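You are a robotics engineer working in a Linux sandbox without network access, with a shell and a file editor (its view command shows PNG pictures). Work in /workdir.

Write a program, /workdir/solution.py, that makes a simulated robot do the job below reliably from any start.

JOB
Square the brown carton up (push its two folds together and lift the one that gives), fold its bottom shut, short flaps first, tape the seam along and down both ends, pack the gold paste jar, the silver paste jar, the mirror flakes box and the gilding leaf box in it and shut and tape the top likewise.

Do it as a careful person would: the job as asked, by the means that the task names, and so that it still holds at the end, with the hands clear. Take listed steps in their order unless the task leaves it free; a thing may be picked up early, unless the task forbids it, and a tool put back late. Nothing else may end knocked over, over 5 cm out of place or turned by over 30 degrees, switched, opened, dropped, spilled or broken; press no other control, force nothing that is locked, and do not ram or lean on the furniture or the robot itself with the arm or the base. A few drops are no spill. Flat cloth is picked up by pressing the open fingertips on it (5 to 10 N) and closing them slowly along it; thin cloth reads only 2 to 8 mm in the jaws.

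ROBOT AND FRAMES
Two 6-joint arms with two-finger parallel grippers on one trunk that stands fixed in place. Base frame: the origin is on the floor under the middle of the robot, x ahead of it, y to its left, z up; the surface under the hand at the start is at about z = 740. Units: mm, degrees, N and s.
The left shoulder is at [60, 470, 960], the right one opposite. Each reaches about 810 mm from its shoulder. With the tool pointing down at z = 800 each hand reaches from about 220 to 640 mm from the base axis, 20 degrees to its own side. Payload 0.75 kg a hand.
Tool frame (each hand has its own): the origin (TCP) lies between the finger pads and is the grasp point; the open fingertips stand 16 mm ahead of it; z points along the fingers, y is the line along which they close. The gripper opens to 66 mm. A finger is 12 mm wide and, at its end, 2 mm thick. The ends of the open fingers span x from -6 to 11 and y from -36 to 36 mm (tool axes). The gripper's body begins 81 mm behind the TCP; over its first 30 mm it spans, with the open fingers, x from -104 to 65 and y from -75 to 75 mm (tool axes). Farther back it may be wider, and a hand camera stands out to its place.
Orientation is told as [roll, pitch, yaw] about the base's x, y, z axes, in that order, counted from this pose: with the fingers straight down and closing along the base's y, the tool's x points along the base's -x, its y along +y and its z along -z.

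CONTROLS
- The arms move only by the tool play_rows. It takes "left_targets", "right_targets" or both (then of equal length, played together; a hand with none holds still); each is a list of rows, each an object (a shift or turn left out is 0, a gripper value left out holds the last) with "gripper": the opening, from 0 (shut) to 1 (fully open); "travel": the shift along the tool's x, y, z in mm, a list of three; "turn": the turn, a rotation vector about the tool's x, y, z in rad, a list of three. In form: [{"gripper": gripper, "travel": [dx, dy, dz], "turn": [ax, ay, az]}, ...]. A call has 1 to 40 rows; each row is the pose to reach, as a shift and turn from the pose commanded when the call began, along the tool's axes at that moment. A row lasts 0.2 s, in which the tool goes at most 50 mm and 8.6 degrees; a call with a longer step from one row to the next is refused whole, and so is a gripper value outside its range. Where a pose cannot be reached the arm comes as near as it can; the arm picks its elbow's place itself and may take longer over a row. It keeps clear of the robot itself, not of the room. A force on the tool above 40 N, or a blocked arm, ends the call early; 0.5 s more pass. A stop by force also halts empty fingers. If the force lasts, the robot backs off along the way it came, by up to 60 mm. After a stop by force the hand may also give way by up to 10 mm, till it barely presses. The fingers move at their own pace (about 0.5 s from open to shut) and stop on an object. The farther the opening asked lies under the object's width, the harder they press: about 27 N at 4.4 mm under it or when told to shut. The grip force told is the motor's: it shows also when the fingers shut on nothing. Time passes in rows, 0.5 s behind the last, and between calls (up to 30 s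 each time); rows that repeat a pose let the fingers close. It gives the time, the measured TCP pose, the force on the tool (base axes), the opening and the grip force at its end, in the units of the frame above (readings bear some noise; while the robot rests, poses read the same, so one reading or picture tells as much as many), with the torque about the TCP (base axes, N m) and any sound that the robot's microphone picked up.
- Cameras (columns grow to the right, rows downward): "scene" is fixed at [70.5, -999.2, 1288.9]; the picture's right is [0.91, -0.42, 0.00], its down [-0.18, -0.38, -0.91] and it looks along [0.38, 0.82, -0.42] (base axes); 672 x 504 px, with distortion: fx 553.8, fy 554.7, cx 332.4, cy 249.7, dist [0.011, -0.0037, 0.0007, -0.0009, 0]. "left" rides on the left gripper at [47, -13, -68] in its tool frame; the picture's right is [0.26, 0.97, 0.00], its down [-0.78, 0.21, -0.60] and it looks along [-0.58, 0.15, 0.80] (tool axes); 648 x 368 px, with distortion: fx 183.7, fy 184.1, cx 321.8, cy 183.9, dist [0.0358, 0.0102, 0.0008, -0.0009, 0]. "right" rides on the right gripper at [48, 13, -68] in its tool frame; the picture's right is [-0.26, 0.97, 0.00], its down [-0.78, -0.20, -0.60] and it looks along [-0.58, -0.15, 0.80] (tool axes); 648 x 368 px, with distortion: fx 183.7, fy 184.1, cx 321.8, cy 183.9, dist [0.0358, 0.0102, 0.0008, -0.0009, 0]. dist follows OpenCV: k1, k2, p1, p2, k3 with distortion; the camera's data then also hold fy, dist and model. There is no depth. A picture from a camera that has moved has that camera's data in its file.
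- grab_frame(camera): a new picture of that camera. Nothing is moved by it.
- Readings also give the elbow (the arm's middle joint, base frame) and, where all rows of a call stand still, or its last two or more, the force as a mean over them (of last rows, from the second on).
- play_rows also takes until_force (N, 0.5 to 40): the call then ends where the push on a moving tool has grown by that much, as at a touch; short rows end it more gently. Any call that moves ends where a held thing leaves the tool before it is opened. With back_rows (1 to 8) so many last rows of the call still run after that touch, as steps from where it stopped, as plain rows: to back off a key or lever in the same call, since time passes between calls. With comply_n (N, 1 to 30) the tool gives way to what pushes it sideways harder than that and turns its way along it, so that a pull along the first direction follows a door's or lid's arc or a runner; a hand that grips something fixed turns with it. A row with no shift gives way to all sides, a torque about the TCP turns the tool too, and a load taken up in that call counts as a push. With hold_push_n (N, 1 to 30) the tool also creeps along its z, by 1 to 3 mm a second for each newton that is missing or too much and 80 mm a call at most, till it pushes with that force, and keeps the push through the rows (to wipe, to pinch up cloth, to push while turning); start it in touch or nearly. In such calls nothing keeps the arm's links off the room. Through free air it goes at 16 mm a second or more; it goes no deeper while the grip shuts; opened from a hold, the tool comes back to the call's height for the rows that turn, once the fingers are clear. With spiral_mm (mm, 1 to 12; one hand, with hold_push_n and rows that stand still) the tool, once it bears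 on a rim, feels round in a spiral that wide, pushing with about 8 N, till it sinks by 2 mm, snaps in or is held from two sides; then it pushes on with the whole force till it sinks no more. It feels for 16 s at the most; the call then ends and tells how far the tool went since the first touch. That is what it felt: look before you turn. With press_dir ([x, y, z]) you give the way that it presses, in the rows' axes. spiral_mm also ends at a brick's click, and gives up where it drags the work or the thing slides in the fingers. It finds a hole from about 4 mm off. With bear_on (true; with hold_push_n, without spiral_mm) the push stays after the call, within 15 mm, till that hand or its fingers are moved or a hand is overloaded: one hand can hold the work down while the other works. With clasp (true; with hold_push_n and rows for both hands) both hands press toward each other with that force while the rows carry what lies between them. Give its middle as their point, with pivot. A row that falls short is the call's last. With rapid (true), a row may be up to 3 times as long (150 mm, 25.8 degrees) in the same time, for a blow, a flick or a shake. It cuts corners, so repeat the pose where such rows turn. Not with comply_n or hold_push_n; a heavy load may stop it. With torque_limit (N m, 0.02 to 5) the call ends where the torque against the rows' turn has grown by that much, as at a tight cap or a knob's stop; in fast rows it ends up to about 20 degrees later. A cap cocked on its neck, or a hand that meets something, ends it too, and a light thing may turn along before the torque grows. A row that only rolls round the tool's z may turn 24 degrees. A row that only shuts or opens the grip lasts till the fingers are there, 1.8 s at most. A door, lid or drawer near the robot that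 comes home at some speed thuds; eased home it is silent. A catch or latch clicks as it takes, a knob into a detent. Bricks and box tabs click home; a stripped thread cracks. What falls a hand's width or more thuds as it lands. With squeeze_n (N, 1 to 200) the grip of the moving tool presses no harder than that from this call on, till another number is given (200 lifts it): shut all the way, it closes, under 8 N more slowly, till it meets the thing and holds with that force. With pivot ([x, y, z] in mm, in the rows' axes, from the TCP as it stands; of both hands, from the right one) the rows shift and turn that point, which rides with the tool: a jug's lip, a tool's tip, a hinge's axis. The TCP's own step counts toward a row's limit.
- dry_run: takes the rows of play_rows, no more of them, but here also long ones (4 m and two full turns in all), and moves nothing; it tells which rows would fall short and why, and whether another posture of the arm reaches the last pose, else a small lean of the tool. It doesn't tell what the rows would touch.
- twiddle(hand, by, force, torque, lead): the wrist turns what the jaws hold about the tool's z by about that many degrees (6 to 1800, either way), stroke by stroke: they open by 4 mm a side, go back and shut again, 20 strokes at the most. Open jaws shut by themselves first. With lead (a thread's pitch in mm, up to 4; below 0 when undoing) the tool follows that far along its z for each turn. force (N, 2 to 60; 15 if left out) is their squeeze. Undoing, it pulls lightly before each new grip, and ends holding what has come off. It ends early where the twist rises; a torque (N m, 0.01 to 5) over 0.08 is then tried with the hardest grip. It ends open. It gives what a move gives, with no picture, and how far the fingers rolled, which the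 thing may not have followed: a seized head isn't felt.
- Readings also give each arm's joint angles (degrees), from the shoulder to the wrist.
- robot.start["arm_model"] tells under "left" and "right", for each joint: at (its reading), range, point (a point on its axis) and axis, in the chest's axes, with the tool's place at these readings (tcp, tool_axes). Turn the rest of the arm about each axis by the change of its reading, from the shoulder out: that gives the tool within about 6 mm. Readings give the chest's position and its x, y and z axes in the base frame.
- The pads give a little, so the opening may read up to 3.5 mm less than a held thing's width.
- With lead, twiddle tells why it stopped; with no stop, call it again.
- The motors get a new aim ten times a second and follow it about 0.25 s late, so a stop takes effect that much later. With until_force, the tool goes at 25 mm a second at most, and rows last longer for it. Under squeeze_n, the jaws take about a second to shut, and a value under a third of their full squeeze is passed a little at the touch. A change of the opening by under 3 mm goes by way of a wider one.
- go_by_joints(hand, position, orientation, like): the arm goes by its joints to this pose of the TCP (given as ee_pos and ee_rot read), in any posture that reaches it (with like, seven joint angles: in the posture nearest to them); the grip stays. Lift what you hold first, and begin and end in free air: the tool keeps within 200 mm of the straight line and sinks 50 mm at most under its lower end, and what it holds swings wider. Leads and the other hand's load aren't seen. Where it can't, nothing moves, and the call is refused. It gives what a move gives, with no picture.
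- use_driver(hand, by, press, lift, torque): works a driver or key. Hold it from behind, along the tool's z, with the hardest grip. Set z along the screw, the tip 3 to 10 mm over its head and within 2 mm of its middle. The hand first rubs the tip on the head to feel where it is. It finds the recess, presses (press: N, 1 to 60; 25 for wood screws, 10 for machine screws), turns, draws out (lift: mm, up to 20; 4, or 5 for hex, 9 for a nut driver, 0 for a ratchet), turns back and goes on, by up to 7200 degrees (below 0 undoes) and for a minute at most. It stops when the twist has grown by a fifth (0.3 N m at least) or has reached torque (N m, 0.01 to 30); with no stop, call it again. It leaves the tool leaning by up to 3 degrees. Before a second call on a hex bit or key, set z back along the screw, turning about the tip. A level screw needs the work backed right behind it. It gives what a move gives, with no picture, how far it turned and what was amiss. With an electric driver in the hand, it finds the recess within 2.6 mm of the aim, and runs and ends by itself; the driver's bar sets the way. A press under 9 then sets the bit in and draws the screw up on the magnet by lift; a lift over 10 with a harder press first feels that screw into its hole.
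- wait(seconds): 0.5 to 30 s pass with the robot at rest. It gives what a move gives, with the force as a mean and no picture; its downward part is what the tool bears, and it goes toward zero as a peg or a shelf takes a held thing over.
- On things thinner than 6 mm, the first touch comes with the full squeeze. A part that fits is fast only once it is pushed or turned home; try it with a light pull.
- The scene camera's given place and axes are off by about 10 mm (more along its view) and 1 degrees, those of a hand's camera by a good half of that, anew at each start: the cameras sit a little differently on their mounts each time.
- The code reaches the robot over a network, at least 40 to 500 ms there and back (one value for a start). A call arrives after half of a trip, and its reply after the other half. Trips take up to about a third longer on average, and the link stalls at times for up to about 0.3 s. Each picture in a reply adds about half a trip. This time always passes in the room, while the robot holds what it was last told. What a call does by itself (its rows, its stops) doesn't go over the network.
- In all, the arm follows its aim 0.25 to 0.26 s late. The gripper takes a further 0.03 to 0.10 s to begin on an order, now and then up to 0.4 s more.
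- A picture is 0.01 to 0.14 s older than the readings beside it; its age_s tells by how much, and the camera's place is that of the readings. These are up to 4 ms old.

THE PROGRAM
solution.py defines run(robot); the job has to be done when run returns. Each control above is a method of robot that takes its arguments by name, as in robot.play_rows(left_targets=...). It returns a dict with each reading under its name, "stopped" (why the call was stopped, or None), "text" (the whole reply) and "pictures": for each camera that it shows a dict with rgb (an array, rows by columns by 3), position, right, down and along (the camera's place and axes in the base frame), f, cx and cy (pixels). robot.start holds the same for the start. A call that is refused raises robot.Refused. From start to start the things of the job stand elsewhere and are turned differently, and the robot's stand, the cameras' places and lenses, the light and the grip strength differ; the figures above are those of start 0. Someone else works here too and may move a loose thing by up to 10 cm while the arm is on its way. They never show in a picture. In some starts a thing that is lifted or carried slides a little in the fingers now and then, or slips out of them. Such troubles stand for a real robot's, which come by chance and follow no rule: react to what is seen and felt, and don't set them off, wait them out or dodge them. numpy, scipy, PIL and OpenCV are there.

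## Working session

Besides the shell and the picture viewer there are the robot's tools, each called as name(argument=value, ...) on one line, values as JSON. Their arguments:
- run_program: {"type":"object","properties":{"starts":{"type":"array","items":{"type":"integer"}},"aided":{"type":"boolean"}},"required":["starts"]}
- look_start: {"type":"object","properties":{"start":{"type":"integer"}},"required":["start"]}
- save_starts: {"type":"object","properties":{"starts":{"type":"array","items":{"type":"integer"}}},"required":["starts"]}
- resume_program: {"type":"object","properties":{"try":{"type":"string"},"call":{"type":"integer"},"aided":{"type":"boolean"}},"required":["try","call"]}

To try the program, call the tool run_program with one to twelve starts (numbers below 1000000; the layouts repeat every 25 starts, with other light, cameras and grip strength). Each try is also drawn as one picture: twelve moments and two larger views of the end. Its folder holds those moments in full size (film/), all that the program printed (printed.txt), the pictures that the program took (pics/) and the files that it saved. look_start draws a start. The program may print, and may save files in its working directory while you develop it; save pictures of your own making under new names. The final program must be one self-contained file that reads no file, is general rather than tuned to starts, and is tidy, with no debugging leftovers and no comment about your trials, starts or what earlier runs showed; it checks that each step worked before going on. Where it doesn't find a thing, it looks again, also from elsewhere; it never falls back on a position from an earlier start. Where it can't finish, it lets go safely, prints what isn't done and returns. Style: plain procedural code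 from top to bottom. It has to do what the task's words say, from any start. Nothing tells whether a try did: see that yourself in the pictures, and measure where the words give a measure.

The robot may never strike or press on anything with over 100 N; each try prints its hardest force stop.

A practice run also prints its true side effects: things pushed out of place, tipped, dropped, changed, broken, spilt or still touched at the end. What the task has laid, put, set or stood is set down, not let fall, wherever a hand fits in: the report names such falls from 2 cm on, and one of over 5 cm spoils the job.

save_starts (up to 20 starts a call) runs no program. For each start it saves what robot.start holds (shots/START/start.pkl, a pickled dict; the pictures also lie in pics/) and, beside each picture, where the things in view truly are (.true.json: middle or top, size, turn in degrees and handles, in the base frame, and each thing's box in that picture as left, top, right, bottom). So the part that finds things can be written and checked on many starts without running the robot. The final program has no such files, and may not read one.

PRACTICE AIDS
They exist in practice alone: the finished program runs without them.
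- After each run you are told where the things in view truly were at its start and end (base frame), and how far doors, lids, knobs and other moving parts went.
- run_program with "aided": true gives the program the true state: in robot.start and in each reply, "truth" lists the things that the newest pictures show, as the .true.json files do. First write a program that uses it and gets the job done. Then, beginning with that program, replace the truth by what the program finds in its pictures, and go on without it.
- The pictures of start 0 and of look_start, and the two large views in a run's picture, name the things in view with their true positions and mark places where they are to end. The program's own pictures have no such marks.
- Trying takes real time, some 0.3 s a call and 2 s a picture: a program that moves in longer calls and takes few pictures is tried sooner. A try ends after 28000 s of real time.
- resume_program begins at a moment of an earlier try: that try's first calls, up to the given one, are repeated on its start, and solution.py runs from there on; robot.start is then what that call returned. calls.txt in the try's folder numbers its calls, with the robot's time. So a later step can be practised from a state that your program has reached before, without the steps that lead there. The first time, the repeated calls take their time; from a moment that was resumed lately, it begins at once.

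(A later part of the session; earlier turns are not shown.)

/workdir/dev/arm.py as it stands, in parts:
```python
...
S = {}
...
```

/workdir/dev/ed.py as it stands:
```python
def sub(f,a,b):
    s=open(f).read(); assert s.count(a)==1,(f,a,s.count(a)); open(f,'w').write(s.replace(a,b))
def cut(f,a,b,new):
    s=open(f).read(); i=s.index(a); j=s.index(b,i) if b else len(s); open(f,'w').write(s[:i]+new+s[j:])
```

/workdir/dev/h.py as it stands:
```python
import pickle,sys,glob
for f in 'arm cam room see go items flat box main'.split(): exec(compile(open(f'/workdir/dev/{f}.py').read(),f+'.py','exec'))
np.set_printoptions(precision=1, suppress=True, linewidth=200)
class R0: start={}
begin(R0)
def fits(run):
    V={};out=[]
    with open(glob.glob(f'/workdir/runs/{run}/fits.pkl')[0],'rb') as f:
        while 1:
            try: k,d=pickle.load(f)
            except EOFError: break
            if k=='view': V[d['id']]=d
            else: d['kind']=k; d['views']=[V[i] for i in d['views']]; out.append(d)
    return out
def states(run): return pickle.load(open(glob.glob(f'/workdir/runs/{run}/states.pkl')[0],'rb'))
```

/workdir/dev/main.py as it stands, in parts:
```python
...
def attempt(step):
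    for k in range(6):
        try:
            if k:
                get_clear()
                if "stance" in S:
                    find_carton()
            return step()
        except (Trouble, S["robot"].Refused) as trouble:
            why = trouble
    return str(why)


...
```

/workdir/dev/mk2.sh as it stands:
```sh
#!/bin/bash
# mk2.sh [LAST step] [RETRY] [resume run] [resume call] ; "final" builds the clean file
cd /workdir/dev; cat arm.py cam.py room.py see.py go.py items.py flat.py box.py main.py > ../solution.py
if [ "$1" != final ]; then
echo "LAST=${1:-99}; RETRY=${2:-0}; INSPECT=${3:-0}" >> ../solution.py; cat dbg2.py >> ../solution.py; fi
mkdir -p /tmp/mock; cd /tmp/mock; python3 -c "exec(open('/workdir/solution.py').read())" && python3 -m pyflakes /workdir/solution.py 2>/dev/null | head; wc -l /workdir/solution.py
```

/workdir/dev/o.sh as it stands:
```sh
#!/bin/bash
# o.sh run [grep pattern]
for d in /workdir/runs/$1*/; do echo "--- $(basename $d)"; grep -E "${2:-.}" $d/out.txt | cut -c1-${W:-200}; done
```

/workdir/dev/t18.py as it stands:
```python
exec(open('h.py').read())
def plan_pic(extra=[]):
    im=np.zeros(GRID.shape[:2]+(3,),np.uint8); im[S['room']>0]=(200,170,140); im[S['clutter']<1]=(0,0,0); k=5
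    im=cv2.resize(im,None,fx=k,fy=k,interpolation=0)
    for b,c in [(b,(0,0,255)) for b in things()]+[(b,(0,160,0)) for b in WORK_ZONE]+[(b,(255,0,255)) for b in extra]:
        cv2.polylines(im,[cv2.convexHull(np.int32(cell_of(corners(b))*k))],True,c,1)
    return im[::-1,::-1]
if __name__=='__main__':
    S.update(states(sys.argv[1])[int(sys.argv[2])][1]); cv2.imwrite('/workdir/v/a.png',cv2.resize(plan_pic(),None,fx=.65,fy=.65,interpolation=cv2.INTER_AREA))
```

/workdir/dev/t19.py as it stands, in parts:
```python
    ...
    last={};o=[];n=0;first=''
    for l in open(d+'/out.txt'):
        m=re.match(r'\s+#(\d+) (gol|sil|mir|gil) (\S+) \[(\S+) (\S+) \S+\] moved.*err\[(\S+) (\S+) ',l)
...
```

```bash
cd /workdir/dev; grep -E 'STOPPED.*left the tool|slipped|has slid' ../runs/0[4-6]*/out.txt | grep -v crease_short | sed 's/..\/runs\///; s/\/out.txt//' | cut -c1-150; ls -d ../runs/0[4-6]*/ | wc -l; python3 - <<'E'
exec(open('ed.py').read())
sub('main.py','except (Trouble, S["robot"].Refused) as trouble:','except Exception as trouble:')
E
./mk2.sh 99 1 1
```

```text
045_start51:#74 STOPPED slide_flat:1210>put_aside:1074>take_item:1030 stopped in row 4 (right hand): the held thing left the tool; the commanded pose 
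047_start51:#106 STOPPED slide_flat:1233>put_aside:1098 stopped in row 2 (left hand): the held thing left the tool; the commanded pose is now the meas
047_start51:#593 STOPPED tape_seam:1529 stopped in row 8 (right hand): the held thing left the tool; the commanded pose is now the measured one
053_start77:#656 STOPPED get_>put_gun_back:1576 stopped in row 1 (right hand): the held thing left the tool; the commanded pose is now the measured on
055_start106:#206 STOPPED tape>lay_tape:1689 stopped in row 8 (right hand): the held thing left the tool; the commanded pose is now the measured one
055_start106:TROUBLE Trouble('the tape gun has slid in the fingers') [('tape_seam', 1735), ('take_gun', 1627), ('g', 1955), ('check_gun', 1588)]
055_start106:#401 STOPPED >get_clear:1842 stopped in row 1 (right hand): the held thing left the tool; the commanded pose is now the measured one
056_start103:TROUBLE Trouble('the tape gun has slid in the fingers') [('tape_seam', 1744), ('lay_tape', 1704), ('g', 1963), ('check_gun', 1594)]
056_start103:TROUBLE Trouble('the tape gun has slid in the fingers') [('tape_seam', 1744), ('lay_tape', 1704), ('g', 1963), ('check_gun', 1594)]
057_start140:#347 STOPPED pack>take_item:1081 stopped in row 4 (left hand): the held thing left the tool; the commanded pose is now the measured one
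057_start142:#368 STOPPED >pack:1829 stopped in row 9 (left hand): the held thing left the tool; the commanded pose is now the measured one
060_start133:TROUBLE Trouble('the tape gun has slid in the fingers') [('tape_seam', 1774), ('take_gun', 1666), ('g', 1999), ('check_gun', 1628)]
78
2084 /workdir/solution.py
```

run_program(starts=[176,178,179,182,183,184,187,188,197,198,106,51], aided=true)

```text
start 176: the program ran to its end; ended at 126 s after 68 calls; force stops 0; side effects: none; picture: runs/061_start176/film.png
truly, at the start (base frame, mm): brown carton middle [412.0, -181.0, 742.0], turned -39.0 degrees; gold paste jar middle [563.0, 130.0, 758.0], turned 138.0 degrees; brown carton inside top [387.0, -212.0, 813.0], turned -39.0 degrees; silver paste jar middle [475.0, 141.0, 758.0], turned 152.0 degrees; mirror flakes box middle [506.0, -13.0, 757.0], turned -113.0 degrees; gilding leaf box middle [374.0, 139.0, 754.0], turned 121.0 degrees; brown carton left bottom flap middle [340.0, -222.0, 748.0], turned to 0.0 degrees (shut 90.0, open 0.0); brown carton left wall middle [389.0, -162.0, 748.0], turned to 2.0 degrees (shut 90.0, open 0.0); brown carton front bottom flap middle [361.0, -244.0, 742.0], turned to 0.0 degrees (shut 90.0, open 0.0); brown carton left top flap middle [438.0, -102.0, 748.0], turned to 0.0 degrees (shut 90.0, open 0.0); brown carton front top flap middle [463.0, -118.0, 742.0], turned to 0.0 degrees (shut 90.0, open 0.0); brown carton back bottom flap middle [469.0, -332.0, 751.0], turned to 0.0 degrees (shut 90.0, open 0.0); brown carton back wall middle [521.0, -269.0, 751.0], turned to 178.0 degrees (shut 90.0, open 0.0); brown carton back top flap middle [572.0, -206.0, 751.0], turned to 0.0 degrees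 (shut 90.0, open 0.0); brown carton right bottom flap middle [495.0, -348.0, 744.0], turned to -0.0 degrees (shut 90.0, open 0.0); red tape gun middle [428.0, -476.0, 769.0], turned 22.0 degrees
truly, at the end (base frame, mm): gold paste jar middle [563.0, 130.0, 758.0], turned 138.0 degrees; brown carton inside top [387.0, -212.0, 813.0], turned -39.0 degrees; silver paste jar middle [475.0, 141.0, 758.0], turned 152.0 degrees; mirror flakes box middle [506.0, -13.0, 757.0], turned -113.0 degrees; gilding leaf box middle [374.0, 139.0, 754.0], turned 121.0 degrees; brown carton left bottom flap middle [340.0, -222.0, 748.0], turned to 0.0 degrees (shut 90.0, open 0.0); brown carton front bottom flap middle [361.0, -244.0, 742.0], turned to 0.0 degrees (shut 90.0, open 0.0); red tape gun middle [428.0, -476.0, 769.0], turned 22.0 degrees; brown carton back bottom flap middle [469.0, -332.0, 751.0], turned to 0.0 degrees (shut 90.0, open 0.0); brown carton right bottom flap middle [495.0, -348.0, 744.0], turned to -0.0 degrees (shut 90.0, open 0.0); brown carton left wall middle [389.0, -162.0, 748.0], turned to 2.0 degrees (shut 90.0, open 0.0); brown carton back wall middle [521.0, -269.0, 751.0], turned to 178.0 degrees (shut 90.0, open 0.0); brown carton left top flap middle [438.0, -102.0, 748.0], turned to 0.0 degrees (shut 90.0, open 0.0); brown carton front top flap middle [463.0, -118.0, 742.0], turned to 0.0 degrees (shut 90.0, open 0.0); brown carton back top flap middle [572.0, -206.0, 751.0], turned to 0.0 degrees (shut 90.0, open 0.0)
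truly, parts that move: brown carton left bottom flap turns from 90 (shut) to 0 (open) degrees: 0 at the start, 0 to 0 on the way, 0 at the end; brown carton left wall turns from 90 (shut) to 0 (open) degrees: 2 at the start, 2 to 2 on the way, 2 at the end; brown carton front bottom flap turns from 90 (shut) to 0 (open) degrees: 0 at the start, 0 to 0 on the way, 0 at the end; brown carton left top flap turns from 90 (shut) to 0 (open) degrees: 0 at the start, 0 to 0 on the way, 0 at the end; brown carton front top flap turns from 90 (shut) to 0 (open) degrees: 0 at the start, 0 to 0 on the way, 0 at the end; brown carton back bottom flap turns from 90 (shut) to 0 (open) degrees: 0 at the start, 0 to 0 on the way, 0 at the end; brown carton back wall turns from 90 (shut) to 0 (open) degrees: 178 at the start, 178 to 178 on the way, 178 at the end; brown carton back top flap turns from 90 (shut) to 0 (open) degrees: 0 at the start, 0 to 0 on the way, 0 at the end
Stopped: there is no room to square the carton. Not done: square the carton up, stand it bottom up, fold the bottom shut, tape the bottom, turn it over, open the top, pack the gold paste jar, pack the silver paste jar, pack the mirror flakes box, pack the gilding leaf box, fold the top shut, tape the top.

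start 178: the program ran to its end; ended at 956 s after 563 calls; force stops 0; side effects: none; picture: runs/061_start178/film.png
truly, at the start (base frame, mm): brown carton middle [456.0, -247.0, 742.0], turned -28.0 degrees; gold paste jar middle [372.0, -47.0, 758.0], turned 172.0 degrees; brown carton inside top [437.0, -282.0, 813.0], turned -28.0 degrees; silver paste jar middle [566.0, -46.0, 758.0], turned 27.0 degrees; mirror flakes box middle [453.0, -38.0, 757.0], turned -89.0 degrees; gilding leaf box middle [463.0, 127.0, 754.0], turned -19.0 degrees; brown carton left bottom flap middle [393.0, -302.0, 748.0], turned to 0.0 degrees (shut 90.0, open 0.0); brown carton front bottom flap middle [418.0, -319.0, 742.0], turned to 0.0 degrees (shut 90.0, open 0.0); brown carton left wall middle [429.0, -233.0, 748.0], turned to 2.0 degrees (shut 90.0, open 0.0); brown carton left top flap middle [465.0, -164.0, 748.0], turned to 0.0 degrees (shut 90.0, open 0.0); brown carton front top flap middle [493.0, -175.0, 742.0], turned to 0.0 degrees (shut 90.0, open 0.0); brown carton back bottom flap middle [542.0, -384.0, 751.0], turned to 0.0 degrees (shut 90.0, open 0.0); brown carton back wall middle [580.0, -312.0, 751.0], turned to 178.0 degrees (shut 90.0, open 0.0); brown carton right bottom flap middle [571.0, -394.0, 744.0], turned to -0.0 degrees (shut 90.0, open 0.0); brown carton back top flap middle [617.0, -240.0, 751.0], turned to 0.0 degrees (shut 90.0, open 0.0); red tape gun middle [501.0, -562.0, 769.0], turned 20.0 degrees
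truly, at the end (base frame, mm): brown carton middle [388.0, 34.0, 787.0], turned -12.0 degrees; brown carton left wall middle [273.0, -15.0, 787.0], turned to 90.5 degrees (shut 90.0, open 0.0); brown carton left top flap middle [307.0, -22.0, 829.0], turned to 90.0 degrees (shut 90.0, open 0.0); brown carton back top flap middle [364.0, -71.0, 833.0], turned to 90.2 degrees (shut 90.0, open 0.0); brown carton front top flap middle [380.0, 0.0, 833.0], turned to 90.3 degrees (shut 90.0, open 0.0); brown carton back wall middle [357.0, -106.0, 787.0], turned to 89.5 degrees (shut 90.0, open 0.0); brown carton back bottom flap middle [364.0, -71.0, 742.0], turned to 90.0 degrees (shut 90.0, open 0.0); brown carton right top flap middle [437.0, -49.0, 829.0], turned to 90.0 degrees (shut 90.0, open 0.0); brown carton right wall middle [472.0, -57.0, 787.0], turned to 90.5 degrees (shut 90.0, open 0.0)
truly, parts that move: brown carton left bottom flap turns from 90 (shut) to 0 (open) degrees: 0 at the start, 0 to 154.4 on the way, 89.7 at the end; brown carton front bottom flap turns from 90 (shut) to 0 (open) degrees: 0 at the start, 0 to 90.5 on the way, 90 at the end; brown carton left wall turns from 90 (shut) to 0 (open) degrees: 2 at the start, 2 to 135 on the way, 90.5 at the end; brown carton left top flap turns from 90 (shut) to 0 (open) degrees: 0 at the start, 0 to 121.6 on the way, 90 at the end; brown carton front top flap turns from 90 (shut) to 0 (open) degrees: 0 at the start, -95.7 to 90.3 on the way, 90.3 at the end; brown carton back bottom flap turns from 90 (shut) to 0 (open) degrees: 0 at the start, -7.4 to 90.4 on the way, 90 at the end; brown carton back wall turns from 90 (shut) to 0 (open) degrees: 178 at the start, 45 to 178 on the way, 89.5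 at the end; brown carton right bottom flap turns from 90 (shut) to 0 (open) degrees: -0 at the start, -0 to 156.9 on the way, 89.7 at the end

start 179: the program did not end by itself; ended at 37 s after 27 calls; force stops 0; side effects: none; picture: runs/061_start179/film.png
truly, at the start (base frame, mm): brown carton middle [336.0, -99.0, 742.0], turned -63.0 degrees; gold paste jar middle [313.0, 186.0, 758.0], turned -153.0 degrees; brown carton inside top [301.0, -117.0, 813.0], turned -63.0 degrees; silver paste jar middle [618.0, 43.0, 758.0], turned 137.0 degrees; mirror flakes box middle [393.0, 84.0, 757.0], turned 69.0 degrees; gilding leaf box middle [562.0, -83.0, 754.0], turned -128.0 degrees; brown carton left wall middle [322.0, -72.0, 748.0], turned to 2.0 degrees (shut 90.0, open 0.0); brown carton left bottom flap middle [253.0, -107.0, 748.0], turned to 0.0 degrees (shut 90.0, open 0.0); brown carton front bottom flap middle [264.0, -136.0, 742.0], turned to 0.0 degrees (shut 90.0, open 0.0); brown carton left top flap middle [391.0, -37.0, 748.0], turned to 0.0 degrees (shut 90.0, open 0.0); brown carton back wall middle [400.0, -224.0, 751.0], turned to 178.0 degrees (shut 90.0, open 0.0); brown carton back bottom flap middle [327.0, -261.0, 751.0], turned to 0.0 degrees (shut 90.0, open 0.0); brown carton front top flap middle [409.0, -62.0, 742.0], turned to 0.0 degrees (shut 90.0, open 0.0); brown carton back top flap middle [472.0, -187.0, 751.0], turned to 0.0 degrees (shut 90.0, open 0.0); brown carton right wall middle [413.0, -251.0, 744.0], turned to 2.0 degrees (shut 90.0, open 0.0); brown carton right bottom flap middle [344.0, -286.0, 744.0], turned to -0.0 degrees (shut 90.0, open 0.0)
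truly, at the end (base frame, mm): brown carton middle [336.0, -99.0, 742.0], turned -63.0 degrees; gold paste jar middle [313.0, 186.0, 758.0], turned -153.0 degrees; brown carton inside top [301.0, -117.0, 813.0], turned -63.0 degrees; silver paste jar middle [618.0, 43.0, 758.0], turned 137.0 degrees; mirror flakes box middle [393.0, 84.0, 757.0], turned 69.0 degrees; gilding leaf box middle [562.0, -83.0, 754.0], turned -128.0 degrees; brown carton right bottom flap middle [344.0, -286.0, 744.0], turned to -0.0 degrees (shut 90.0, open 0.0); brown carton right wall middle [413.0, -251.0, 744.0], turned to 2.0 degrees (shut 90.0, open 0.0); brown carton back bottom flap middle [327.0, -261.0, 751.0], turned to 0.0 degrees (shut 90.0, open 0.0); brown carton back wall middle [400.0, -224.0, 751.0], turned to 178.0 degrees (shut 90.0, open 0.0); brown carton right top flap middle [482.0, -215.0, 744.0], turned to -0.0 degrees (shut 90.0, open 0.0); brown carton back top flap middle [472.0, -187.0, 751.0], turned to 0.0 degrees (shut 90.0, open 0.0); red tape gun middle [433.0, -549.0, 769.0], turned 26.0 degrees; brown carton front bottom flap middle [264.0, -136.0, 742.0], turned to 0.0 degrees (shut 90.0, open 0.0); brown carton left top flap middle [391.0, -37.0, 748.0], turned to 0.0 degrees (shut 90.0, open 0.0); brown carton left bottom flap middle [253.0, -107.0, 748.0], turned to 0.0 degrees (shut 90.0, open 0.0)
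truly, parts that move: brown carton left wall turns from 90 (shut) to 0 (open) degrees: 2 at the start, 2 to 2 on the way, 2 at the end; brown carton left bottom flap turns from 90 (shut) to 0 (open) degrees: 0 at the start, 0 to 0 on the way, 0 at the end; brown carton front bottom flap turns from 90 (shut) to 0 (open) degrees: 0 at the start, 0 to 0 on the way, 0 at the end; brown carton left top flap turns from 90 (shut) to 0 (open) degrees: 0 at the start, 0 to 0 on the way, 0 at the end; brown carton back wall turns from 90 (shut) to 0 (open) degrees: 178 at the start, 178 to 178 on the way, 178 at the end; brown carton back bottom flap turns from 90 (shut) to 0 (open) degrees: 0 at the start, 0 to 0 on the way, 0 at the end; brown carton front top flap turns from 90 (shut) to 0 (open) degrees: 0 at the start, 0 to 0 on the way, 0 at the end; brown carton back top flap turns from 90 (shut) to 0 (open) degrees: 0 at the start, 0 to 0 on the way, 0 at the end

start 182: the program ran to its end; ended at 876 s after 509 calls; force stops 0; side effects: none; picture: runs/061_start182/film.png
truly, at the start (base frame, mm): brown carton middle [355.0, -29.0, 742.0], turned -97.0 degrees; gold paste jar middle [338.0, 167.0, 758.0], turned 19.0 degrees; brown carton inside top [315.0, -24.0, 813.0], turned -97.0 degrees; silver paste jar middle [446.0, 137.0, 758.0], turned -123.0 degrees; mirror flakes box middle [610.0, 169.0, 757.0], turned 85.0 degrees; gilding leaf box middle [431.0, 245.0, 754.0], turned -179.0 degrees; brown carton left wall middle [358.0, 1.0, 748.0], turned to 2.0 degrees (shut 90.0, open 0.0); brown carton left bottom flap middle [281.0, 10.0, 748.0], turned to 0.0 degrees (shut 90.0, open 0.0); brown carton left top flap middle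 [435.0, -8.0, 748.0], turned to 0.0 degrees (shut 90.0, open 0.0); brown carton front bottom flap middle [274.0, -19.0, 742.0], turned to 0.0 degrees (shut 90.0, open 0.0); brown carton front top flap middle [435.0, -38.0, 742.0], turned to 0.0 degrees (shut 90.0, open 0.0); brown carton back wall middle [338.0, -167.0, 751.0], turned to 178.0 degrees (shut 90.0, open 0.0); brown carton back bottom flap middle [257.0, -158.0, 751.0], turned to 0.0 degrees (shut 90.0, open 0.0); brown carton back top flap middle [419.0, -177.0, 751.0], turned to 0.0 degrees (shut 90.0, open 0.0); brown carton right wall middle [335.0, -198.0, 744.0], turned to 2.0 degrees (shut 90.0, open 0.0); brown carton right bottom flap middle [258.0, -188.0, 744.0], turned to -0.0 degrees (shut 90.0, open 0.0)
truly, at the end (base frame, mm): brown carton middle [380.0, 37.0, 787.0], turned -13.0 degrees; brown carton left wall middle [263.0, -9.0, 787.0], turned to 90.6 degrees (shut 90.0, open 0.0); brown carton left top flap middle [298.0, -18.0, 829.0], turned to 90.0 degrees (shut 90.0, open 0.0); brown carton back top flap middle [353.0, -67.0, 833.0], turned to 90.0 degrees (shut 90.0, open 0.0); brown carton front top flap middle [371.0, 3.0, 833.0], turned to 90.3 degrees (shut 90.0, open 0.0); brown carton back wall middle [345.0, -102.0, 787.0], turned to 89.4 degrees (shut 90.0, open 0.0); brown carton right top flap middle [427.0, -47.0, 829.0], turned to 90.0 degrees (shut 90.0, open 0.0); brown carton right wall middle [462.0, -56.0, 787.0], turned to 90.6 degrees (shut 90.0, open 0.0)
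truly, parts that move: brown carton left wall turns from 90 (shut) to 0 (open) degrees: 2 at the start, 2 to 135 on the way, 90.6 at the end; brown carton left bottom flap turns from 90 (shut) to 0 (open) degrees: 0 at the start, 0 to 151.1 on the way, 89.7 at the end; brown carton left top flap turns from 90 (shut) to 0 (open) degrees: 0 at the start, 0 to 125.9 on the way, 90 at the end; brown carton front bottom flap turns from 90 (shut) to 0 (open) degrees: 0 at the start, -2.5 to 90.4 on the way, 90 at the end; brown carton front top flap turns from 90 (shut) to 0 (open) degrees: 0 at the start, -96.1 to 90.3 on the way, 90.3 at the end; brown carton back wall turns from 90 (shut) to 0 (open) degrees: 178 at the start, 45 to 178 on the way, 89.4 at the end; brown carton back bottom flap turns from 90 (shut) to 0 (open) degrees: 0 at the start, -8.8 to 90.4 on the way, 90 at the end; brown carton back top flap turns from 90 (shut) to 0 (open) degrees: 0 at the start, -99.8 to 90.3 on the way, 90 at the end

start 183: the program ran to its end; ended at 911 s after 550 calls; force stops 0; side effects: none; picture: runs/061_start183/film.png
truly, at the start (base frame, mm): brown carton middle [405.0, -260.0, 742.0], turned -90.0 degrees; gold paste jar middle [430.0, 67.0, 758.0], turned 121.0 degrees; brown carton inside top [365.0, -260.0, 813.0], turned -90.0 degrees; silver paste jar middle [321.0, 92.0, 758.0], turned -31.0 degrees; mirror flakes box middle [533.0, 46.0, 757.0], turned -21.0 degrees; gilding leaf box middle [593.0, -94.0, 754.0], turned -74.0 degrees; brown carton back wall middle [405.0, -400.0, 751.0], turned to 178.0 degrees (shut 90.0, open 0.0); brown carton back bottom flap middle [324.0, -400.0, 751.0], turned to 0.0 degrees (shut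 90.0, open 0.0); brown carton right bottom flap middle [328.0, -430.0, 744.0], turned to -0.0 degrees (shut 90.0, open 0.0); brown carton front bottom flap middle [324.0, -260.0, 742.0], turned to 0.0 degrees (shut 90.0, open 0.0); brown carton back top flap middle [486.0, -400.0, 751.0], turned to 0.0 degrees (shut 90.0, open 0.0); brown carton left bottom flap middle [328.0, -230.0, 748.0], turned to 0.0 degrees (shut 90.0, open 0.0); brown carton left wall middle [405.0, -230.0, 748.0], turned to 2.0 degrees (shut 90.0, open 0.0); brown carton front top flap middle [486.0, -260.0, 742.0], turned to 0.0 degrees (shut 90.0, open 0.0); brown carton left top flap middle [482.0, -230.0, 748.0], turned to 0.0 degrees (shut 90.0, open 0.0); red tape gun middle [439.0, -626.0, 769.0], turned 10.0 degrees
truly, at the end (base frame, mm): brown carton middle [382.0, 37.0, 787.0], turned -14.0 degrees; brown carton left wall middle [265.0, -9.0, 787.0], turned to 90.7 degrees (shut 90.0, open 0.0); brown carton left top flap middle [299.0, -18.0, 829.0], turned to 90.0 degrees (shut 90.0, open 0.0); brown carton back top flap middle [354.0, -68.0, 833.0], turned to 90.1 degrees (shut 90.0, open 0.0); brown carton front top flap middle [373.0, 2.0, 833.0], turned to 90.3 degrees (shut 90.0, open 0.0); brown carton back wall middle [346.0, -103.0, 787.0], turned to 89.3 degrees (shut 90.0, open 0.0)
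truly, parts that move: brown carton back wall turns from 90 (shut) to 0 (open) degrees: 178 at the start, 45 to 178 on the way, 89.3 at the end; brown carton back bottom flap turns from 90 (shut) to 0 (open) degrees: 0 at the start, -9.4 to 90.4 on the way, 90 at the end; brown carton right bottom flap turns from 90 (shut) to 0 (open) degrees: -0 at the start, -0 to 155.6 on the way, 89.7 at the end; brown carton front bottom flap turns from 90 (shut) to 0 (open) degrees: 0 at the start, -3.2 to 90.5 on the way, 90 at the end; brown carton back top flap turns from 90 (shut) to 0 (open) degrees: 0 at the start, -101.3 to 90.3 on the way, 90.1 at the end; brown carton left bottom flap turns from 90 (shut) to 0 (open) degrees: 0 at the start, 0 to 152.2 on the way, 89.7 at the end; brown carton left wall turns from 90 (shut) to 0 (open) degrees: 2 at the start, 2 to 135 on the way, 90.7 at the end; brown carton front top flap turns from 90 (shut) to 0 (open) degrees: 0 at the start, -93.1 to 90.3 on the way, 90.3 at the end

start 184: the program ran to its end; ended at 1020 s after 546 calls; force stops 0; side effects: none; picture: runs/061_start184/film.png
truly, at the start (base frame, mm): brown carton middle [480.0, -130.0, 742.0], turned -113.0 degrees; gold paste jar middle [591.0, 186.0, 758.0], turned 84.0 degrees; brown carton inside top [444.0, -114.0, 813.0], turned -113.0 degrees; silver paste jar middle [429.0, 40.0, 758.0], turned -40.0 degrees; mirror flakes box middle [344.0, 97.0, 757.0], turned 104.0 degrees; gilding leaf box middle [550.0, 46.0, 754.0], turned -74.0 degrees; brown carton back bottom flap middle [350.0, -226.0, 751.0], turned to 0.0 degrees (shut 90.0, open 0.0); brown carton right bottom flap middle [342.0, -255.0, 744.0], turned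 to -0.0 degrees (shut 90.0, open 0.0); brown carton back wall middle [425.0, -258.0, 751.0], turned to 178.0 degrees (shut 90.0, open 0.0); brown carton front bottom flap middle [406.0, -98.0, 742.0], turned to 0.0 degrees (shut 90.0, open 0.0); brown carton left bottom flap middle [421.0, -72.0, 748.0], turned to 0.0 degrees (shut 90.0, open 0.0); brown carton back top flap middle [500.0, -290.0, 751.0], turned to 0.0 degrees (shut 90.0, open 0.0); brown carton left wall middle [492.0, -102.0, 748.0], turned to 2.0 degrees (shut 90.0, open 0.0); brown carton front top flap middle [555.0, -162.0, 742.0], turned to 0.0 degrees (shut 90.0, open 0.0); brown carton left top flap middle [563.0, -133.0, 748.0], turned to 0.0 degrees (shut 90.0, open 0.0); red tape gun middle [450.0, -477.0, 769.0], turned 10.0 degrees
truly, at the end (base frame, mm): brown carton middle [372.0, 42.0, 787.0], turned -11.0 degrees; brown carton inside top [358.0, -29.0, 748.0], turned -11.0 degrees; brown carton left wall middle [258.0, -9.0, 787.0], turned to 90.0 degrees (shut 90.0, open 0.0); brown carton left top flap middle [293.0, -16.0, 829.0], turned to 90.0 degrees (shut 90.0, open 0.0); brown carton back top flap middle [351.0, -64.0, 833.0], turned to 90.1 degrees (shut 90.0, open 0.0); brown carton front top flap middle [365.0, 7.0, 833.0], turned to 90.3 degrees (shut 90.0, open 0.0); brown carton back wall middle [344.0, -99.0, 787.0], turned to 90.0 degrees (shut 90.0, open 0.0)
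truly, parts that move: brown carton back bottom flap turns from 90 (shut) to 0 (open) degrees: 0 at the start, -8.6 to 90.4 on the way, 90 at the end; brown carton right bottom flap turns from 90 (shut) to 0 (open) degrees: -0 at the start, -0 to 152.5 on the way, 89.7 at the end; brown carton back wall turns from 90 (shut) to 0 (open) degrees: 178 at the start, 45 to 178 on the way, 90 at the end; brown carton front bottom flap turns from 90 (shut) to 0 (open) degrees: 0 at the start, -0.1 to 90.4 on the way, 90 at the end; brown carton left bottom flap turns from 90 (shut) to 0 (open) degrees: 0 at the start, 0 to 154.7 on the way, 89.7 at the end; brown carton back top flap turns from 90 (shut) to 0 (open) degrees: 0 at the start, -104.8 to 90.3 on the way, 90.1 at the end; brown carton left wall turns from 90 (shut) to 0 (open) degrees: 2 at the start, 2 to 135 on the way, 90 at the end; brown carton front top flap turns from 90 (shut) to 0 (open) degrees: 0 at the start, -95.2 to 90.4 on the way, 90.3 at the end

start 187: the program ran to its end; ended at 1020 s after 536 calls; force stops 0; side effects: none; picture: runs/061_start187/film.png
truly, at the start (base frame, mm): brown carton middle [446.0, -203.0, 742.0], turned -70.0 degrees; gold paste jar middle [365.0, 151.0, 758.0], turned 120.0 degrees; brown carton inside top [408.0, -217.0, 813.0], turned -70.0 degrees; silver paste jar middle [492.0, 133.0, 758.0], turned 171.0 degrees; mirror flakes box middle [492.0, 27.0, 757.0], turned -150.0 degrees; gilding leaf box middle [605.0, 34.0, 754.0], turned 72.0 degrees; brown carton back wall middle [493.0, -335.0, 751.0], turned to 178.0 degrees (shut 90.0, open 0.0); brown carton back bottom flap middle [417.0, -363.0, 751.0], turned to 0.0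 degrees (shut 90.0, open 0.0); brown carton right bottom flap middle [430.0, -390.0, 744.0], turned to -0.0 degrees (shut 90.0, open 0.0); brown carton back top flap middle [570.0, -307.0, 751.0], turned to 0.0 degrees (shut 90.0, open 0.0); red tape gun middle [483.0, -522.0, 769.0], turned 15.0 degrees; brown carton front bottom flap middle [369.0, -231.0, 742.0], turned to 0.0 degrees (shut 90.0, open 0.0); brown carton left bottom flap middle [363.0, -201.0, 748.0], turned to 0.0 degrees (shut 90.0, open 0.0); brown carton left wall middle [435.0, -175.0, 748.0], turned to 2.0 degrees (shut 90.0, open 0.0); brown carton front top flap middle [522.0, -176.0, 742.0], turned to 0.0 degrees (shut 90.0, open 0.0); brown carton left top flap middle [508.0, -149.0, 748.0], turned to 0.0 degrees (shut 90.0, open 0.0)
truly, at the end (base frame, mm): brown carton middle [374.0, 35.0, 787.0], turned -10.0 degrees; brown carton left wall middle [260.0, -17.0, 787.0], turned to 90.2 degrees (shut 90.0, open 0.0); brown carton left top flap middle [295.0, -24.0, 829.0], turned to 90.0 degrees (shut 90.0, open 0.0); brown carton back top flap middle [354.0, -71.0, 833.0], turned to 90.1 degrees (shut 90.0, open 0.0); brown carton front top flap middle [367.0, 0.0, 833.0], turned to 90.3 degrees (shut 90.0, open 0.0); brown carton back wall middle [347.0, -106.0, 787.0], turned to 89.8 degrees (shut 90.0, open 0.0)
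truly, parts that move: brown carton back wall turns from 90 (shut) to 0 (open) degrees: 178 at the start, 45 to 178 on the way, 89.8 at the end; brown carton back bottom flap turns from 90 (shut) to 0 (open) degrees: 0 at the start, -10.2 to 90.5 on the way, 90 at the end; brown carton right bottom flap turns from 90 (shut) to 0 (open) degrees: -0 at the start, -0 to 154 on the way, 89.7 at the end; brown carton back top flap turns from 90 (shut) to 0 (open) degrees: 0 at the start, -101.7 to 90.3 on the way, 90.1 at the end; brown carton front bottom flap turns from 90 (shut) to 0 (open) degrees: 0 at the start, -1.5 to 90.4 on the way, 90 at the end; brown carton left bottom flap turns from 90 (shut) to 0 (open) degrees: 0 at the start, 0 to 153.3 on the way, 89.7 at the end; brown carton left wall turns from 90 (shut) to 0 (open) degrees: 2 at the start, 2 to 135 on the way, 90.2 at the end; brown carton front top flap turns from 90 (shut) to 0 (open) degrees: 0 at the start, -94.3 to 90.3 on the way, 90.3 at the end

start 188: the program ran to its end; ended at 1138 s after 563 calls; force stops 0; side effects: none; picture: runs/061_start188/film.png
truly, at the start (base frame, mm): brown carton middle [405.0, -110.0, 742.0], turned -90.0 degrees; gold paste jar middle [586.0, 137.0, 758.0], turned 128.0 degrees; brown carton inside top [365.0, -110.0, 813.0], turned -90.0 degrees; silver paste jar middle [299.0, 128.0, 758.0], turned -148.0 degrees; mirror flakes box middle [461.0, 40.0, 757.0], turned 99.0 degrees; gilding leaf box middle [434.0, 200.0, 754.0], turned -126.0 degrees; brown carton left bottom flap middle [328.0, -80.0, 748.0], turned to 0.0 degrees (shut 90.0, open 0.0); brown carton front bottom flap middle [324.0, -110.0, 742.0], turned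 to 0.0 degrees (shut 90.0, open 0.0); brown carton left wall middle [405.0, -80.0, 748.0], turned to 2.0 degrees (shut 90.0, open 0.0); brown carton back bottom flap middle [324.0, -250.0, 751.0], turned to 0.0 degrees (shut 90.0, open 0.0); brown carton left top flap middle [482.0, -80.0, 748.0], turned to 0.0 degrees (shut 90.0, open 0.0); brown carton back wall middle [405.0, -250.0, 751.0], turned to 178.0 degrees (shut 90.0, open 0.0); brown carton front top flap middle [486.0, -110.0, 742.0], turned to 0.0 degrees (shut 90.0, open 0.0); brown carton back top flap middle [486.0, -250.0, 751.0], turned to 0.0 degrees (shut 90.0, open 0.0)
truly, at the end (base frame, mm): brown carton middle [373.0, 35.0, 787.0], turned -12.0 degrees; brown carton left wall middle [257.0, -13.0, 787.0], turned to 90.5 degrees (shut 90.0, open 0.0); brown carton left top flap middle [292.0, -21.0, 829.0], turned to 90.0 degrees (shut 90.0, open 0.0); brown carton back top flap middle [349.0, -70.0, 833.0], turned to 90.1 degrees (shut 90.0, open 0.0); brown carton front top flap middle [365.0, 0.0, 833.0], turned to 90.3 degrees (shut 90.0, open 0.0); brown carton back wall middle [341.0, -105.0, 787.0], turned to 89.5 degrees (shut 90.0, open 0.0); brown carton right top flap middle [422.0, -49.0, 829.0], turned to 90.0 degrees (shut 90.0, open 0.0); brown carton right wall middle [456.0, -57.0, 787.0], turned to 90.5 degrees (shut 90.0, open 0.0)
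truly, parts that move: brown carton left bottom flap turns from 90 (shut) to 0 (open) degrees: 0 at the start, 0 to 151.5 on the way, 89.7 at the end; brown carton front bottom flap turns from 90 (shut) to 0 (open) degrees: 0 at the start, 0 to 90.4 on the way, 90 at the end; brown carton left wall turns from 90 (shut) to 0 (open) degrees: 2 at the start, 2 to 135 on the way, 90.5 at the end; brown carton back bottom flap turns from 90 (shut) to 0 (open) degrees: 0 at the start, -10.4 to 90.5 on the way, 90 at the end; brown carton left top flap turns from 90 (shut) to 0 (open) degrees: 0 at the start, 0 to 127.6 on the way, 90 at the end; brown carton back wall turns from 90 (shut) to 0 (open) degrees: 178 at the start, 45 to 178 on the way, 89.5 at the end; brown carton front top flap turns from 90 (shut) to 0 (open) degrees: 0 at the start, -92.8 to 90.3 on the way, 90.3 at the end; brown carton back top flap turns from 90 (shut) to 0 (open) degrees: 0 at the start, -100.1 to 90.4 on the way, 90.1 at the end

start 197: the program ran to its end; ended at 1115 s after 599 calls; force stops 1, the hardest at 40 N; side effects: none; picture: runs/061_start197/film.png
truly, at the start (base frame, mm): brown carton middle [488.0, -140.0, 742.0], turned -86.0 degrees; gold paste jar middle [452.0, 162.0, 758.0], turned -73.0 degrees; brown carton inside top [448.0, -143.0, 813.0], turned -86.0 degrees; silver paste jar middle [326.0, 88.0, 758.0], turned 12.0 degrees; mirror flakes box middle [420.0, 67.0, 757.0], turned 178.0 degrees; gilding leaf box middle [543.0, 78.0, 754.0], turned -165.0 degrees; brown carton left bottom flap middle [409.0, -115.0, 748.0], turned to 0.0 degrees (shut 90.0, open 0.0); brown carton front bottom flap middle [407.0, -145.0, 742.0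], turned to 0.0 degrees (shut 90.0, open 0.0); brown carton back bottom flap middle [415.0, -285.0, 751.0], turned to 0.0 degrees (shut 90.0, open 0.0); brown carton left wall middle [486.0, -110.0, 748.0], turned to 2.0 degrees (shut 90.0, open 0.0); brown carton right bottom flap middle [421.0, -315.0, 744.0], turned to -0.0 degrees (shut 90.0, open 0.0); brown carton back wall middle [497.0, -280.0, 751.0], turned to 178.0 degrees (shut 90.0, open 0.0); brown carton right wall middle [498.0, -310.0, 744.0], turned to 2.0 degrees (shut 90.0, open 0.0); brown carton left top flap middle [563.0, -105.0, 748.0], turned to 0.0 degrees (shut 90.0, open 0.0); brown carton front top flap middle [569.0, -135.0, 742.0], turned to 0.0 degrees (shut 90.0, open 0.0); brown carton back top flap middle [578.0, -275.0, 751.0], turned to 0.0 degrees (shut 90.0, open 0.0)
truly, at the end (base frame, mm): brown carton middle [366.0, 42.0, 787.0], turned -10.0 degrees; brown carton left wall middle [253.0, -11.0, 787.0], turned to 90.3 degrees (shut 90.0, open 0.0); brown carton left top flap middle [288.0, -18.0, 829.0], turned to 90.0 degrees (shut 90.0, open 0.0); brown carton back top flap middle [346.0, -64.0, 833.0], turned to 90.0 degrees (shut 90.0, open 0.0); brown carton front top flap middle [360.0, 7.0, 833.0], turned to 90.3 degrees (shut 90.0, open 0.0); brown carton back wall middle [340.0, -99.0, 787.0], turned to 89.7 degrees (shut 90.0, open 0.0); brown carton back bottom flap middle [346.0, -64.0, 742.0], turned to 90.0 degrees (shut 90.0, open 0.0); brown carton right wall middle [453.0, -46.0, 787.0], turned to 90.3 degrees (shut 90.0, open 0.0)
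truly, parts that move: brown carton left bottom flap turns from 90 (shut) to 0 (open) degrees: 0 at the start, 0 to 151.8 on the way, 89.7 at the end; brown carton front bottom flap turns from 90 (shut) to 0 (open) degrees: 0 at the start, -2.3 to 90.4 on the way, 90 at the end; brown carton back bottom flap turns from 90 (shut) to 0 (open) degrees: 0 at the start, -10.7 to 90.4 on the way, 90 at the end; brown carton left wall turns from 90 (shut) to 0 (open) degrees: 2 at the start, 2 to 135 on the way, 90.3 at the end; brown carton right bottom flap turns from 90 (shut) to 0 (open) degrees: -0 at the start, -0 to 150.3 on the way, 89.7 at the end; brown carton back wall turns from 90 (shut) to 0 (open) degrees: 178 at the start, 45 to 178 on the way, 89.7 at the end; brown carton right wall turns from 90 (shut) to 0 (open) degrees: 2 at the start, 2 to 135 on the way, 90.3 at the end; brown carton left top flap turns from 90 (shut) to 0 (open) degrees: 0 at the start, 0 to 126.9 on the way, 90 at the end

start 198: the program ran to its end; ended at 1222 s after 568 calls; force stops 0; side effects: none; picture: runs/061_start198/film.png
truly, at the start (base frame, mm): brown carton middle [439.0, -281.0, 742.0], turned -76.0 degrees; gold paste jar middle [305.0, -81.0, 758.0], turned 82.0 degrees; brown carton inside top [401.0, -291.0, 813.0], turned -76.0 degrees; silver paste jar middle [314.0, 85.0, 758.0], turned -169.0 degrees; mirror flakes box middle [420.0, -78.0, 757.0], turned -63.0 degrees; gilding leaf box middle [646.0, -159.0, 754.0], turned -56.0 degrees; brown carton left bottom flap middle [357.0, -272.0, 748.0], turned to 0.0 degrees (shut 90.0, open 0.0); brown carton front bottom flap middle [361.0, -302.0, 742.0], turned to 0.0 degrees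 (shut 90.0, open 0.0); brown carton back bottom flap middle [396.0, -437.0, 751.0], turned to 0.0 degrees (shut 90.0, open 0.0); brown carton left wall middle [432.0, -252.0, 748.0], turned to 2.0 degrees (shut 90.0, open 0.0); brown carton right bottom flap middle [407.0, -465.0, 744.0], turned to -0.0 degrees (shut 90.0, open 0.0); brown carton back wall middle [474.0, -417.0, 751.0], turned to 178.0 degrees (shut 90.0, open 0.0); brown carton right wall middle [482.0, -446.0, 744.0], turned to 2.0 degrees (shut 90.0, open 0.0); brown carton left top flap middle [507.0, -233.0, 748.0], turned to 0.0 degrees (shut 90.0, open 0.0); brown carton front top flap middle [518.0, -261.0, 742.0], turned to 0.0 degrees (shut 90.0, open 0.0); brown carton back top flap middle [553.0, -397.0, 751.0], turned to 0.0 degrees (shut 90.0, open 0.0)
truly, at the end (base frame, mm): brown carton middle [379.0, 29.0, 787.0], turned -13.0 degrees; brown carton left wall middle [265.0, -19.0, 787.0], turned to 89.1 degrees (shut 90.0, open 0.0); brown carton left top flap middle [300.0, -27.0, 829.0], turned to 90.0 degrees (shut 90.0, open 0.0); brown carton back top flap middle [357.0, -77.0, 833.0], turned to 90.0 degrees (shut 90.0, open 0.0); brown carton front top flap middle [371.0, -6.0, 833.0], turned to 90.3 degrees (shut 90.0, open 0.0); brown carton back wall middle [350.0, -112.0, 787.0], turned to 90.9 degrees (shut 90.0, open 0.0); brown carton back bottom flap middle [357.0, -77.0, 742.0], turned to 90.0 degrees (shut 90.0, open 0.0); brown carton right top flap middle [429.0, -56.0, 829.0], turned to 90.0 degrees (shut 90.0, open 0.0); brown carton right wall middle [464.0, -64.0, 787.0], turned to 89.1 degrees (shut 90.0, open 0.0)
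truly, parts that move: brown carton left bottom flap turns from 90 (shut) to 0 (open) degrees: 0 at the start, 0 to 154.4 on the way, 89.7 at the end; brown carton front bottom flap turns from 90 (shut) to 0 (open) degrees: 0 at the start, -0.9 to 90.4 on the way, 90 at the end; brown carton back bottom flap turns from 90 (shut) to 0 (open) degrees: 0 at the start, -10 to 90.5 on the way, 90 at the end; brown carton left wall turns from 90 (shut) to 0 (open) degrees: 2 at the start, 2 to 135 on the way, 89.1 at the end; brown carton right bottom flap turns from 90 (shut) to 0 (open) degrees: -0 at the start, -0 to 153.3 on the way, 89.7 at the end; brown carton back wall turns from 90 (shut) to 0 (open) degrees: 178 at the start, 45 to 178 on the way, 90.9 at the end; brown carton right wall turns from 90 (shut) to 0 (open) degrees: 2 at the start, 2 to 135 on the way, 89.1 at the end; brown carton left top flap turns from 90 (shut) to 0 (open) degrees: 0 at the start, 0 to 125.4 on the way, 90 at the end

start 106: the program ran to its end; ended at 934 s after 533 calls; force stops 0; side effects: none; picture: runs/061_start106/film.png
truly, at the start (base frame, mm): brown carton middle [387.0, -180.0, 742.0], turned -67.0 degrees; gold paste jar middle [207.0, -32.0, 758.0], turned 5.0 degrees; brown carton inside top [351.0, -196.0, 813.0], turned -67.0 degrees; silver paste jar middle [500.0, 97.0, 758.0], turned 88.0 degrees; mirror flakes box middle [301.0, 57.0, 757.0], turned 0.0 degrees; gilding leaf box middle [523.0, -6.0, 754.0], turned 17.0 degrees; brown carton back wall middle [442.0, -309.0, 751.0], turned to 178.0 degrees (shut 90.0, open 0.0); brown carton back bottom flap middle [367.0, -341.0, 751.0], turned to 0.0 degrees (shut 90.0,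 open 0.0); brown carton front bottom flap middle [312.0, -212.0, 742.0], turned to 0.0 degrees (shut 90.0, open 0.0); brown carton left wall middle [375.0, -153.0, 748.0], turned to 2.0 degrees (shut 90.0, open 0.0); brown carton left bottom flap middle [304.0, -183.0, 748.0], turned to 0.0 degrees (shut 90.0, open 0.0); brown carton right wall middle [454.0, -337.0, 744.0], turned to 2.0 degrees (shut 90.0, open 0.0); brown carton right bottom flap middle [382.0, -367.0, 744.0], turned to -0.0 degrees (shut 90.0, open 0.0); brown carton back top flap middle [517.0, -277.0, 751.0], turned to 0.0 degrees (shut 90.0, open 0.0); brown carton front top flap middle [462.0, -149.0, 742.0], turned to 0.0 degrees (shut 90.0, open 0.0); brown carton left top flap middle [447.0, -122.0, 748.0], turned to 0.0 degrees (shut 90.0, open 0.0)
truly, at the end (base frame, mm): brown carton middle [390.0, 38.0, 787.0], turned -16.0 degrees; brown carton left wall middle [272.0, -4.0, 787.0], turned to 89.8 degrees (shut 90.0, open 0.0); brown carton left top flap middle [307.0, -14.0, 829.0], turned to 90.0 degrees (shut 90.0, open 0.0); brown carton back top flap middle [361.0, -66.0, 833.0], turned to 90.2 degrees (shut 90.0, open 0.0); brown carton front top flap middle [380.0, 3.0, 833.0], turned to 90.3 degrees (shut 90.0, open 0.0); brown carton back wall middle [351.0, -101.0, 787.0], turned to 90.1 degrees (shut 90.0, open 0.0); brown carton back bottom flap middle [361.0, -66.0, 742.0], turned to 90.0 degrees (shut 90.0, open 0.0); brown carton right wall middle [468.0, -59.0, 787.0], turned to 89.8 degrees (shut 90.0, open 0.0)
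truly, parts that move: brown carton back wall turns from 90 (shut) to 0 (open) degrees: 178 at the start, 45 to 178 on the way, 90.1 at the end; brown carton back bottom flap turns from 90 (shut) to 0 (open) degrees: 0 at the start, -10.9 to 90.4 on the way, 90 at the end; brown carton front bottom flap turns from 90 (shut) to 0 (open) degrees: 0 at the start, -2.2 to 90.3 on the way, 90 at the end; brown carton left wall turns from 90 (shut) to 0 (open) degrees: 2 at the start, 2 to 135 on the way, 89.8 at the end; brown carton left bottom flap turns from 90 (shut) to 0 (open) degrees: 0 at the start, 0 to 151 on the way, 89.7 at the end; brown carton right wall turns from 90 (shut) to 0 (open) degrees: 2 at the start, 2 to 135 on the way, 89.8 at the end; brown carton right bottom flap turns from 90 (shut) to 0 (open) degrees: -0 at the start, -0 to 151.3 on the way, 89.7 at the end; brown carton back top flap turns from 90 (shut) to 0 (open) degrees: 0 at the start, -98.2 to 90.3 on the way, 90.2 at the end

start 51: the program ran to its end; ended at 1064 s after 562 calls; force stops 0; side effects: none; picture: runs/061_start51/film.png
truly, at the start (base frame, mm): gold paste jar middle [563.0, 130.0, 758.0], turned 138.0 degrees; brown carton inside top [387.0, -211.0, 813.0], turned -39.0 degrees; silver paste jar middle [474.0, 141.0, 758.0], turned 152.0 degrees; mirror flakes box middle [506.0, -13.0, 757.0], turned -113.0 degrees; gilding leaf box middle [374.0, 139.0, 754.0], turned 121.0 degrees; brown carton left bottom flap middle [340.0, -222.0, 748.0], turned to 0.0 degrees (shut 90.0, open 0.0); brown carton left wall middle [389.0, -162.0, 748.0], turned to 2.0 degrees (shut 90.0, open 0.0); brown carton front bottom flap middle [361.0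, -244.0, 742.0], turned to 0.0 degrees (shut 90.0, open 0.0); brown carton left top flap middle [438.0, -102.0, 748.0], turned to 0.0 degrees (shut 90.0, open 0.0); brown carton front top flap middle [463.0, -118.0, 742.0], turned to 0.0 degrees (shut 90.0, open 0.0); brown carton back bottom flap middle [469.0, -332.0, 751.0], turned to 0.0 degrees (shut 90.0, open 0.0); brown carton back wall middle [521.0, -269.0, 751.0], turned to 178.0 degrees (shut 90.0, open 0.0); brown carton right bottom flap middle [495.0, -348.0, 744.0], turned to -0.0 degrees (shut 90.0, open 0.0); brown carton back top flap middle [572.0, -206.0, 751.0], turned to 0.0 degrees (shut 90.0, open 0.0); brown carton right top flap middle [593.0, -228.0, 744.0], turned to -0.0 degrees (shut 90.0, open 0.0); red tape gun middle [429.0, -476.0, 769.0], turned 22.0 degrees
truly, at the end (base frame, mm): brown carton middle [384.0, 41.0, 787.0], turned -11.0 degrees; brown carton left wall middle [270.0, -10.0, 787.0], turned to 90.6 degrees (shut 90.0, open 0.0); brown carton left top flap middle [305.0, -17.0, 829.0], turned to 90.0 degrees (shut 90.0, open 0.0); brown carton back top flap middle [362.0, -65.0, 833.0], turned to 90.0 degrees (shut 90.0, open 0.0); brown carton front top flap middle [378.0, 6.0, 833.0], turned to 90.3 degrees (shut 90.0, open 0.0); brown carton back wall middle [355.0, -100.0, 787.0], turned to 89.4 degrees (shut 90.0, open 0.0); brown carton back bottom flap middle [362.0, -65.0, 742.0], turned to 90.0 degrees (shut 90.0, open 0.0); brown carton right top flap middle [435.0, -42.0, 829.0], turned to 90.0 degrees (shut 90.0, open 0.0); brown carton right wall middle [470.0, -49.0, 787.0], turned to 90.6 degrees (shut 90.0, open 0.0)
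truly, parts that move: brown carton left bottom flap turns from 90 (shut) to 0 (open) degrees: 0 at the start, 0 to 149.6 on the way, 89.7 at the end; brown carton left wall turns from 90 (shut) to 0 (open) degrees: 2 at the start, 2 to 135 on the way, 90.6 at the end; brown carton front bottom flap turns from 90 (shut) to 0 (open) degrees: 0 at the start, 0 to 90.3 on the way, 90 at the end; brown carton left top flap turns from 90 (shut) to 0 (open) degrees: 0 at the start, 0 to 127.2 on the way, 90 at the end; brown carton front top flap turns from 90 (shut) to 0 (open) degrees: 0 at the start, -92.3 to 90.3 on the way, 90.3 at the end; brown carton back bottom flap turns from 90 (shut) to 0 (open) degrees: 0 at the start, -10.4 to 90.3 on the way, 90 at the end; brown carton back wall turns from 90 (shut) to 0 (open) degrees: 178 at the start, 45 to 178 on the way, 89.4 at the end; brown carton right bottom flap turns from 90 (shut) to 0 (open) degrees: -0 at the start, -0 to 151.7 on the way, 89.7 at the end
```

```bash
cd /workdir/dev; ./o.sh 061 'TROUBLE|STOPPED|thud' | grep -v crease_short | uniq | cut -c1-190; tail -n 8 ../runs/061_start179/{out,printed}.txt | cut -c1-200; tail -n 3 ../runs/061_start179/calls.txt | cut -c1-200; head -8 ../runs/061_start176/out.txt; ls -la ../runs/061_start179/*.pkl; df -h /workdir | tail -1; free -m; python3 t18.py 061_start176 27
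```

```text
--- 061_start106
--- 061_start176
TROUBLE Trouble('there is no room to square the carton') [('square_up', 1397), ('plan_slide', 1329)]
--- 061_start178
--- 061_start179
--- 061_start182
--- 061_start183
--- 061_start184
--- 061_start187
--- 061_start188
#470 STOPPED tape>lay_tape:1759 stopped in row 10 (right hand): the held thing left the tool; the commanded pose is now the measured one
TROUBLE Trouble('stopped in row 10 (right hand): the held thing left the tool; the commanded pose is now the measured one') [('tape_seam', 1802), ('lay_tape', 1759), ('approach_carton', 1015
--- 061_start197
#58 STOPPED slid>put_aside:1198 stopped in row 3 (left hand): the force on the tool passed its limit at 40 N (the readings are from after the stop); the commanded pose is now the measured on
TROUBLE Trouble('stopped in row 3 (left hand): the force on the tool passed its limit at 40 N (the readings are from after the stop); the commanded pose is now the measured one') [('square_u
#422 STOPPED pack>take_item:1090 stopped in row 4 (left hand): the held thing left the tool; the commanded pose is now the measured one
TROUBLE Trouble('stopped in row 4 (left hand): the held thing left the tool; the commanded pose is now the measured one') [('pack', 1871), ('take_item', 1090), ('move', 271), ('play', 252)]
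--- 061_start198
--- 061_start51
==> ../runs/061_start179/out.txt <==
== #2 2s look the table over C[336 -99 -63 2 6 0] B:0,-0,0,0 T:0,,0,0 
calibrated [2.8 2.3 0.6] 0.91
  #27 gun [440 -546 28] moved[0 -1 0] sh0.58 err[-1.3 -0.2  1.1]
  #27 gol >survey:935 [313 191 19] moved[0 0 0] sh0.76 err[1 3 0]
  #27 mir >survey:935 [394 90 70] moved[0 0 0] sh0.84 err[1 3 1]
  #27 gil >survey:935 [565 -77 52] moved[0 0 0] sh0.87 err[1 2 0]

==> ../runs/061_start179/printed.txt <==
25 36.6 s grab_frame
26 36.8 s grab_frame
27 37.0 s grab_frame
== #2 2s look the table over C[412 -181 -39 2 6 0] B:0,-0,0,0 T:0,,0,0 
calibrated [-11.2 545.2  41. ] 0.98
  #27 gun [444 -493 19] moved[-1 2 -1] sh0.93 err[-162.8 -644.7  -43.7]
  #27 gol >survey:935 [590 145 6] moved[0 0 0] sh0.30 err[279 -553 0]
  #27 gol surv>find:947 [590 145 6] moved[0 0 0] sh0.00 err[279 -553 0]
  #31 gol surv>find:947 [579 148 4] moved[-11 3 -2] sh0.56 err[268 -550 0]
  #31 mir >survey:935 [542 -12 64] moved[0 0 0] sh0.81 err[180 -564 -44]
  #31 gil >survey:935 [386 152 127] moved[0 0 0] sh0.26 err[224 -429 -35]
-rw-r--r-- 1 agent agent 12713183 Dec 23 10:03 ../runs/061_start179/fits.pkl
-rw-r--r-- 1 agent agent     2288 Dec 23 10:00 ../runs/061_start179/states.pkl
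/dev/vda        252G   15G   67G  18% /
               total        used        free      shared  buff/cache   available
Mem:            3984         397        3267          13         568        3587
Swap:              0           0           0Traceback (most recent call last):
  File "/workdir/dev/t18.py", line 9, in <module>
    S.update(states(sys.argv[1])[int(sys.argv[2])][1]); cv2.imwrite('/workdir/v/a.png',cv2.resize(plan_pic(),None,fx=.65,fy=.65,interpolation=cv2.INTER_AREA))
             ~~~~~~~~~~~~~~~~~~~^^^^^^^^^^^^^^^^^^
KeyError: 27
```

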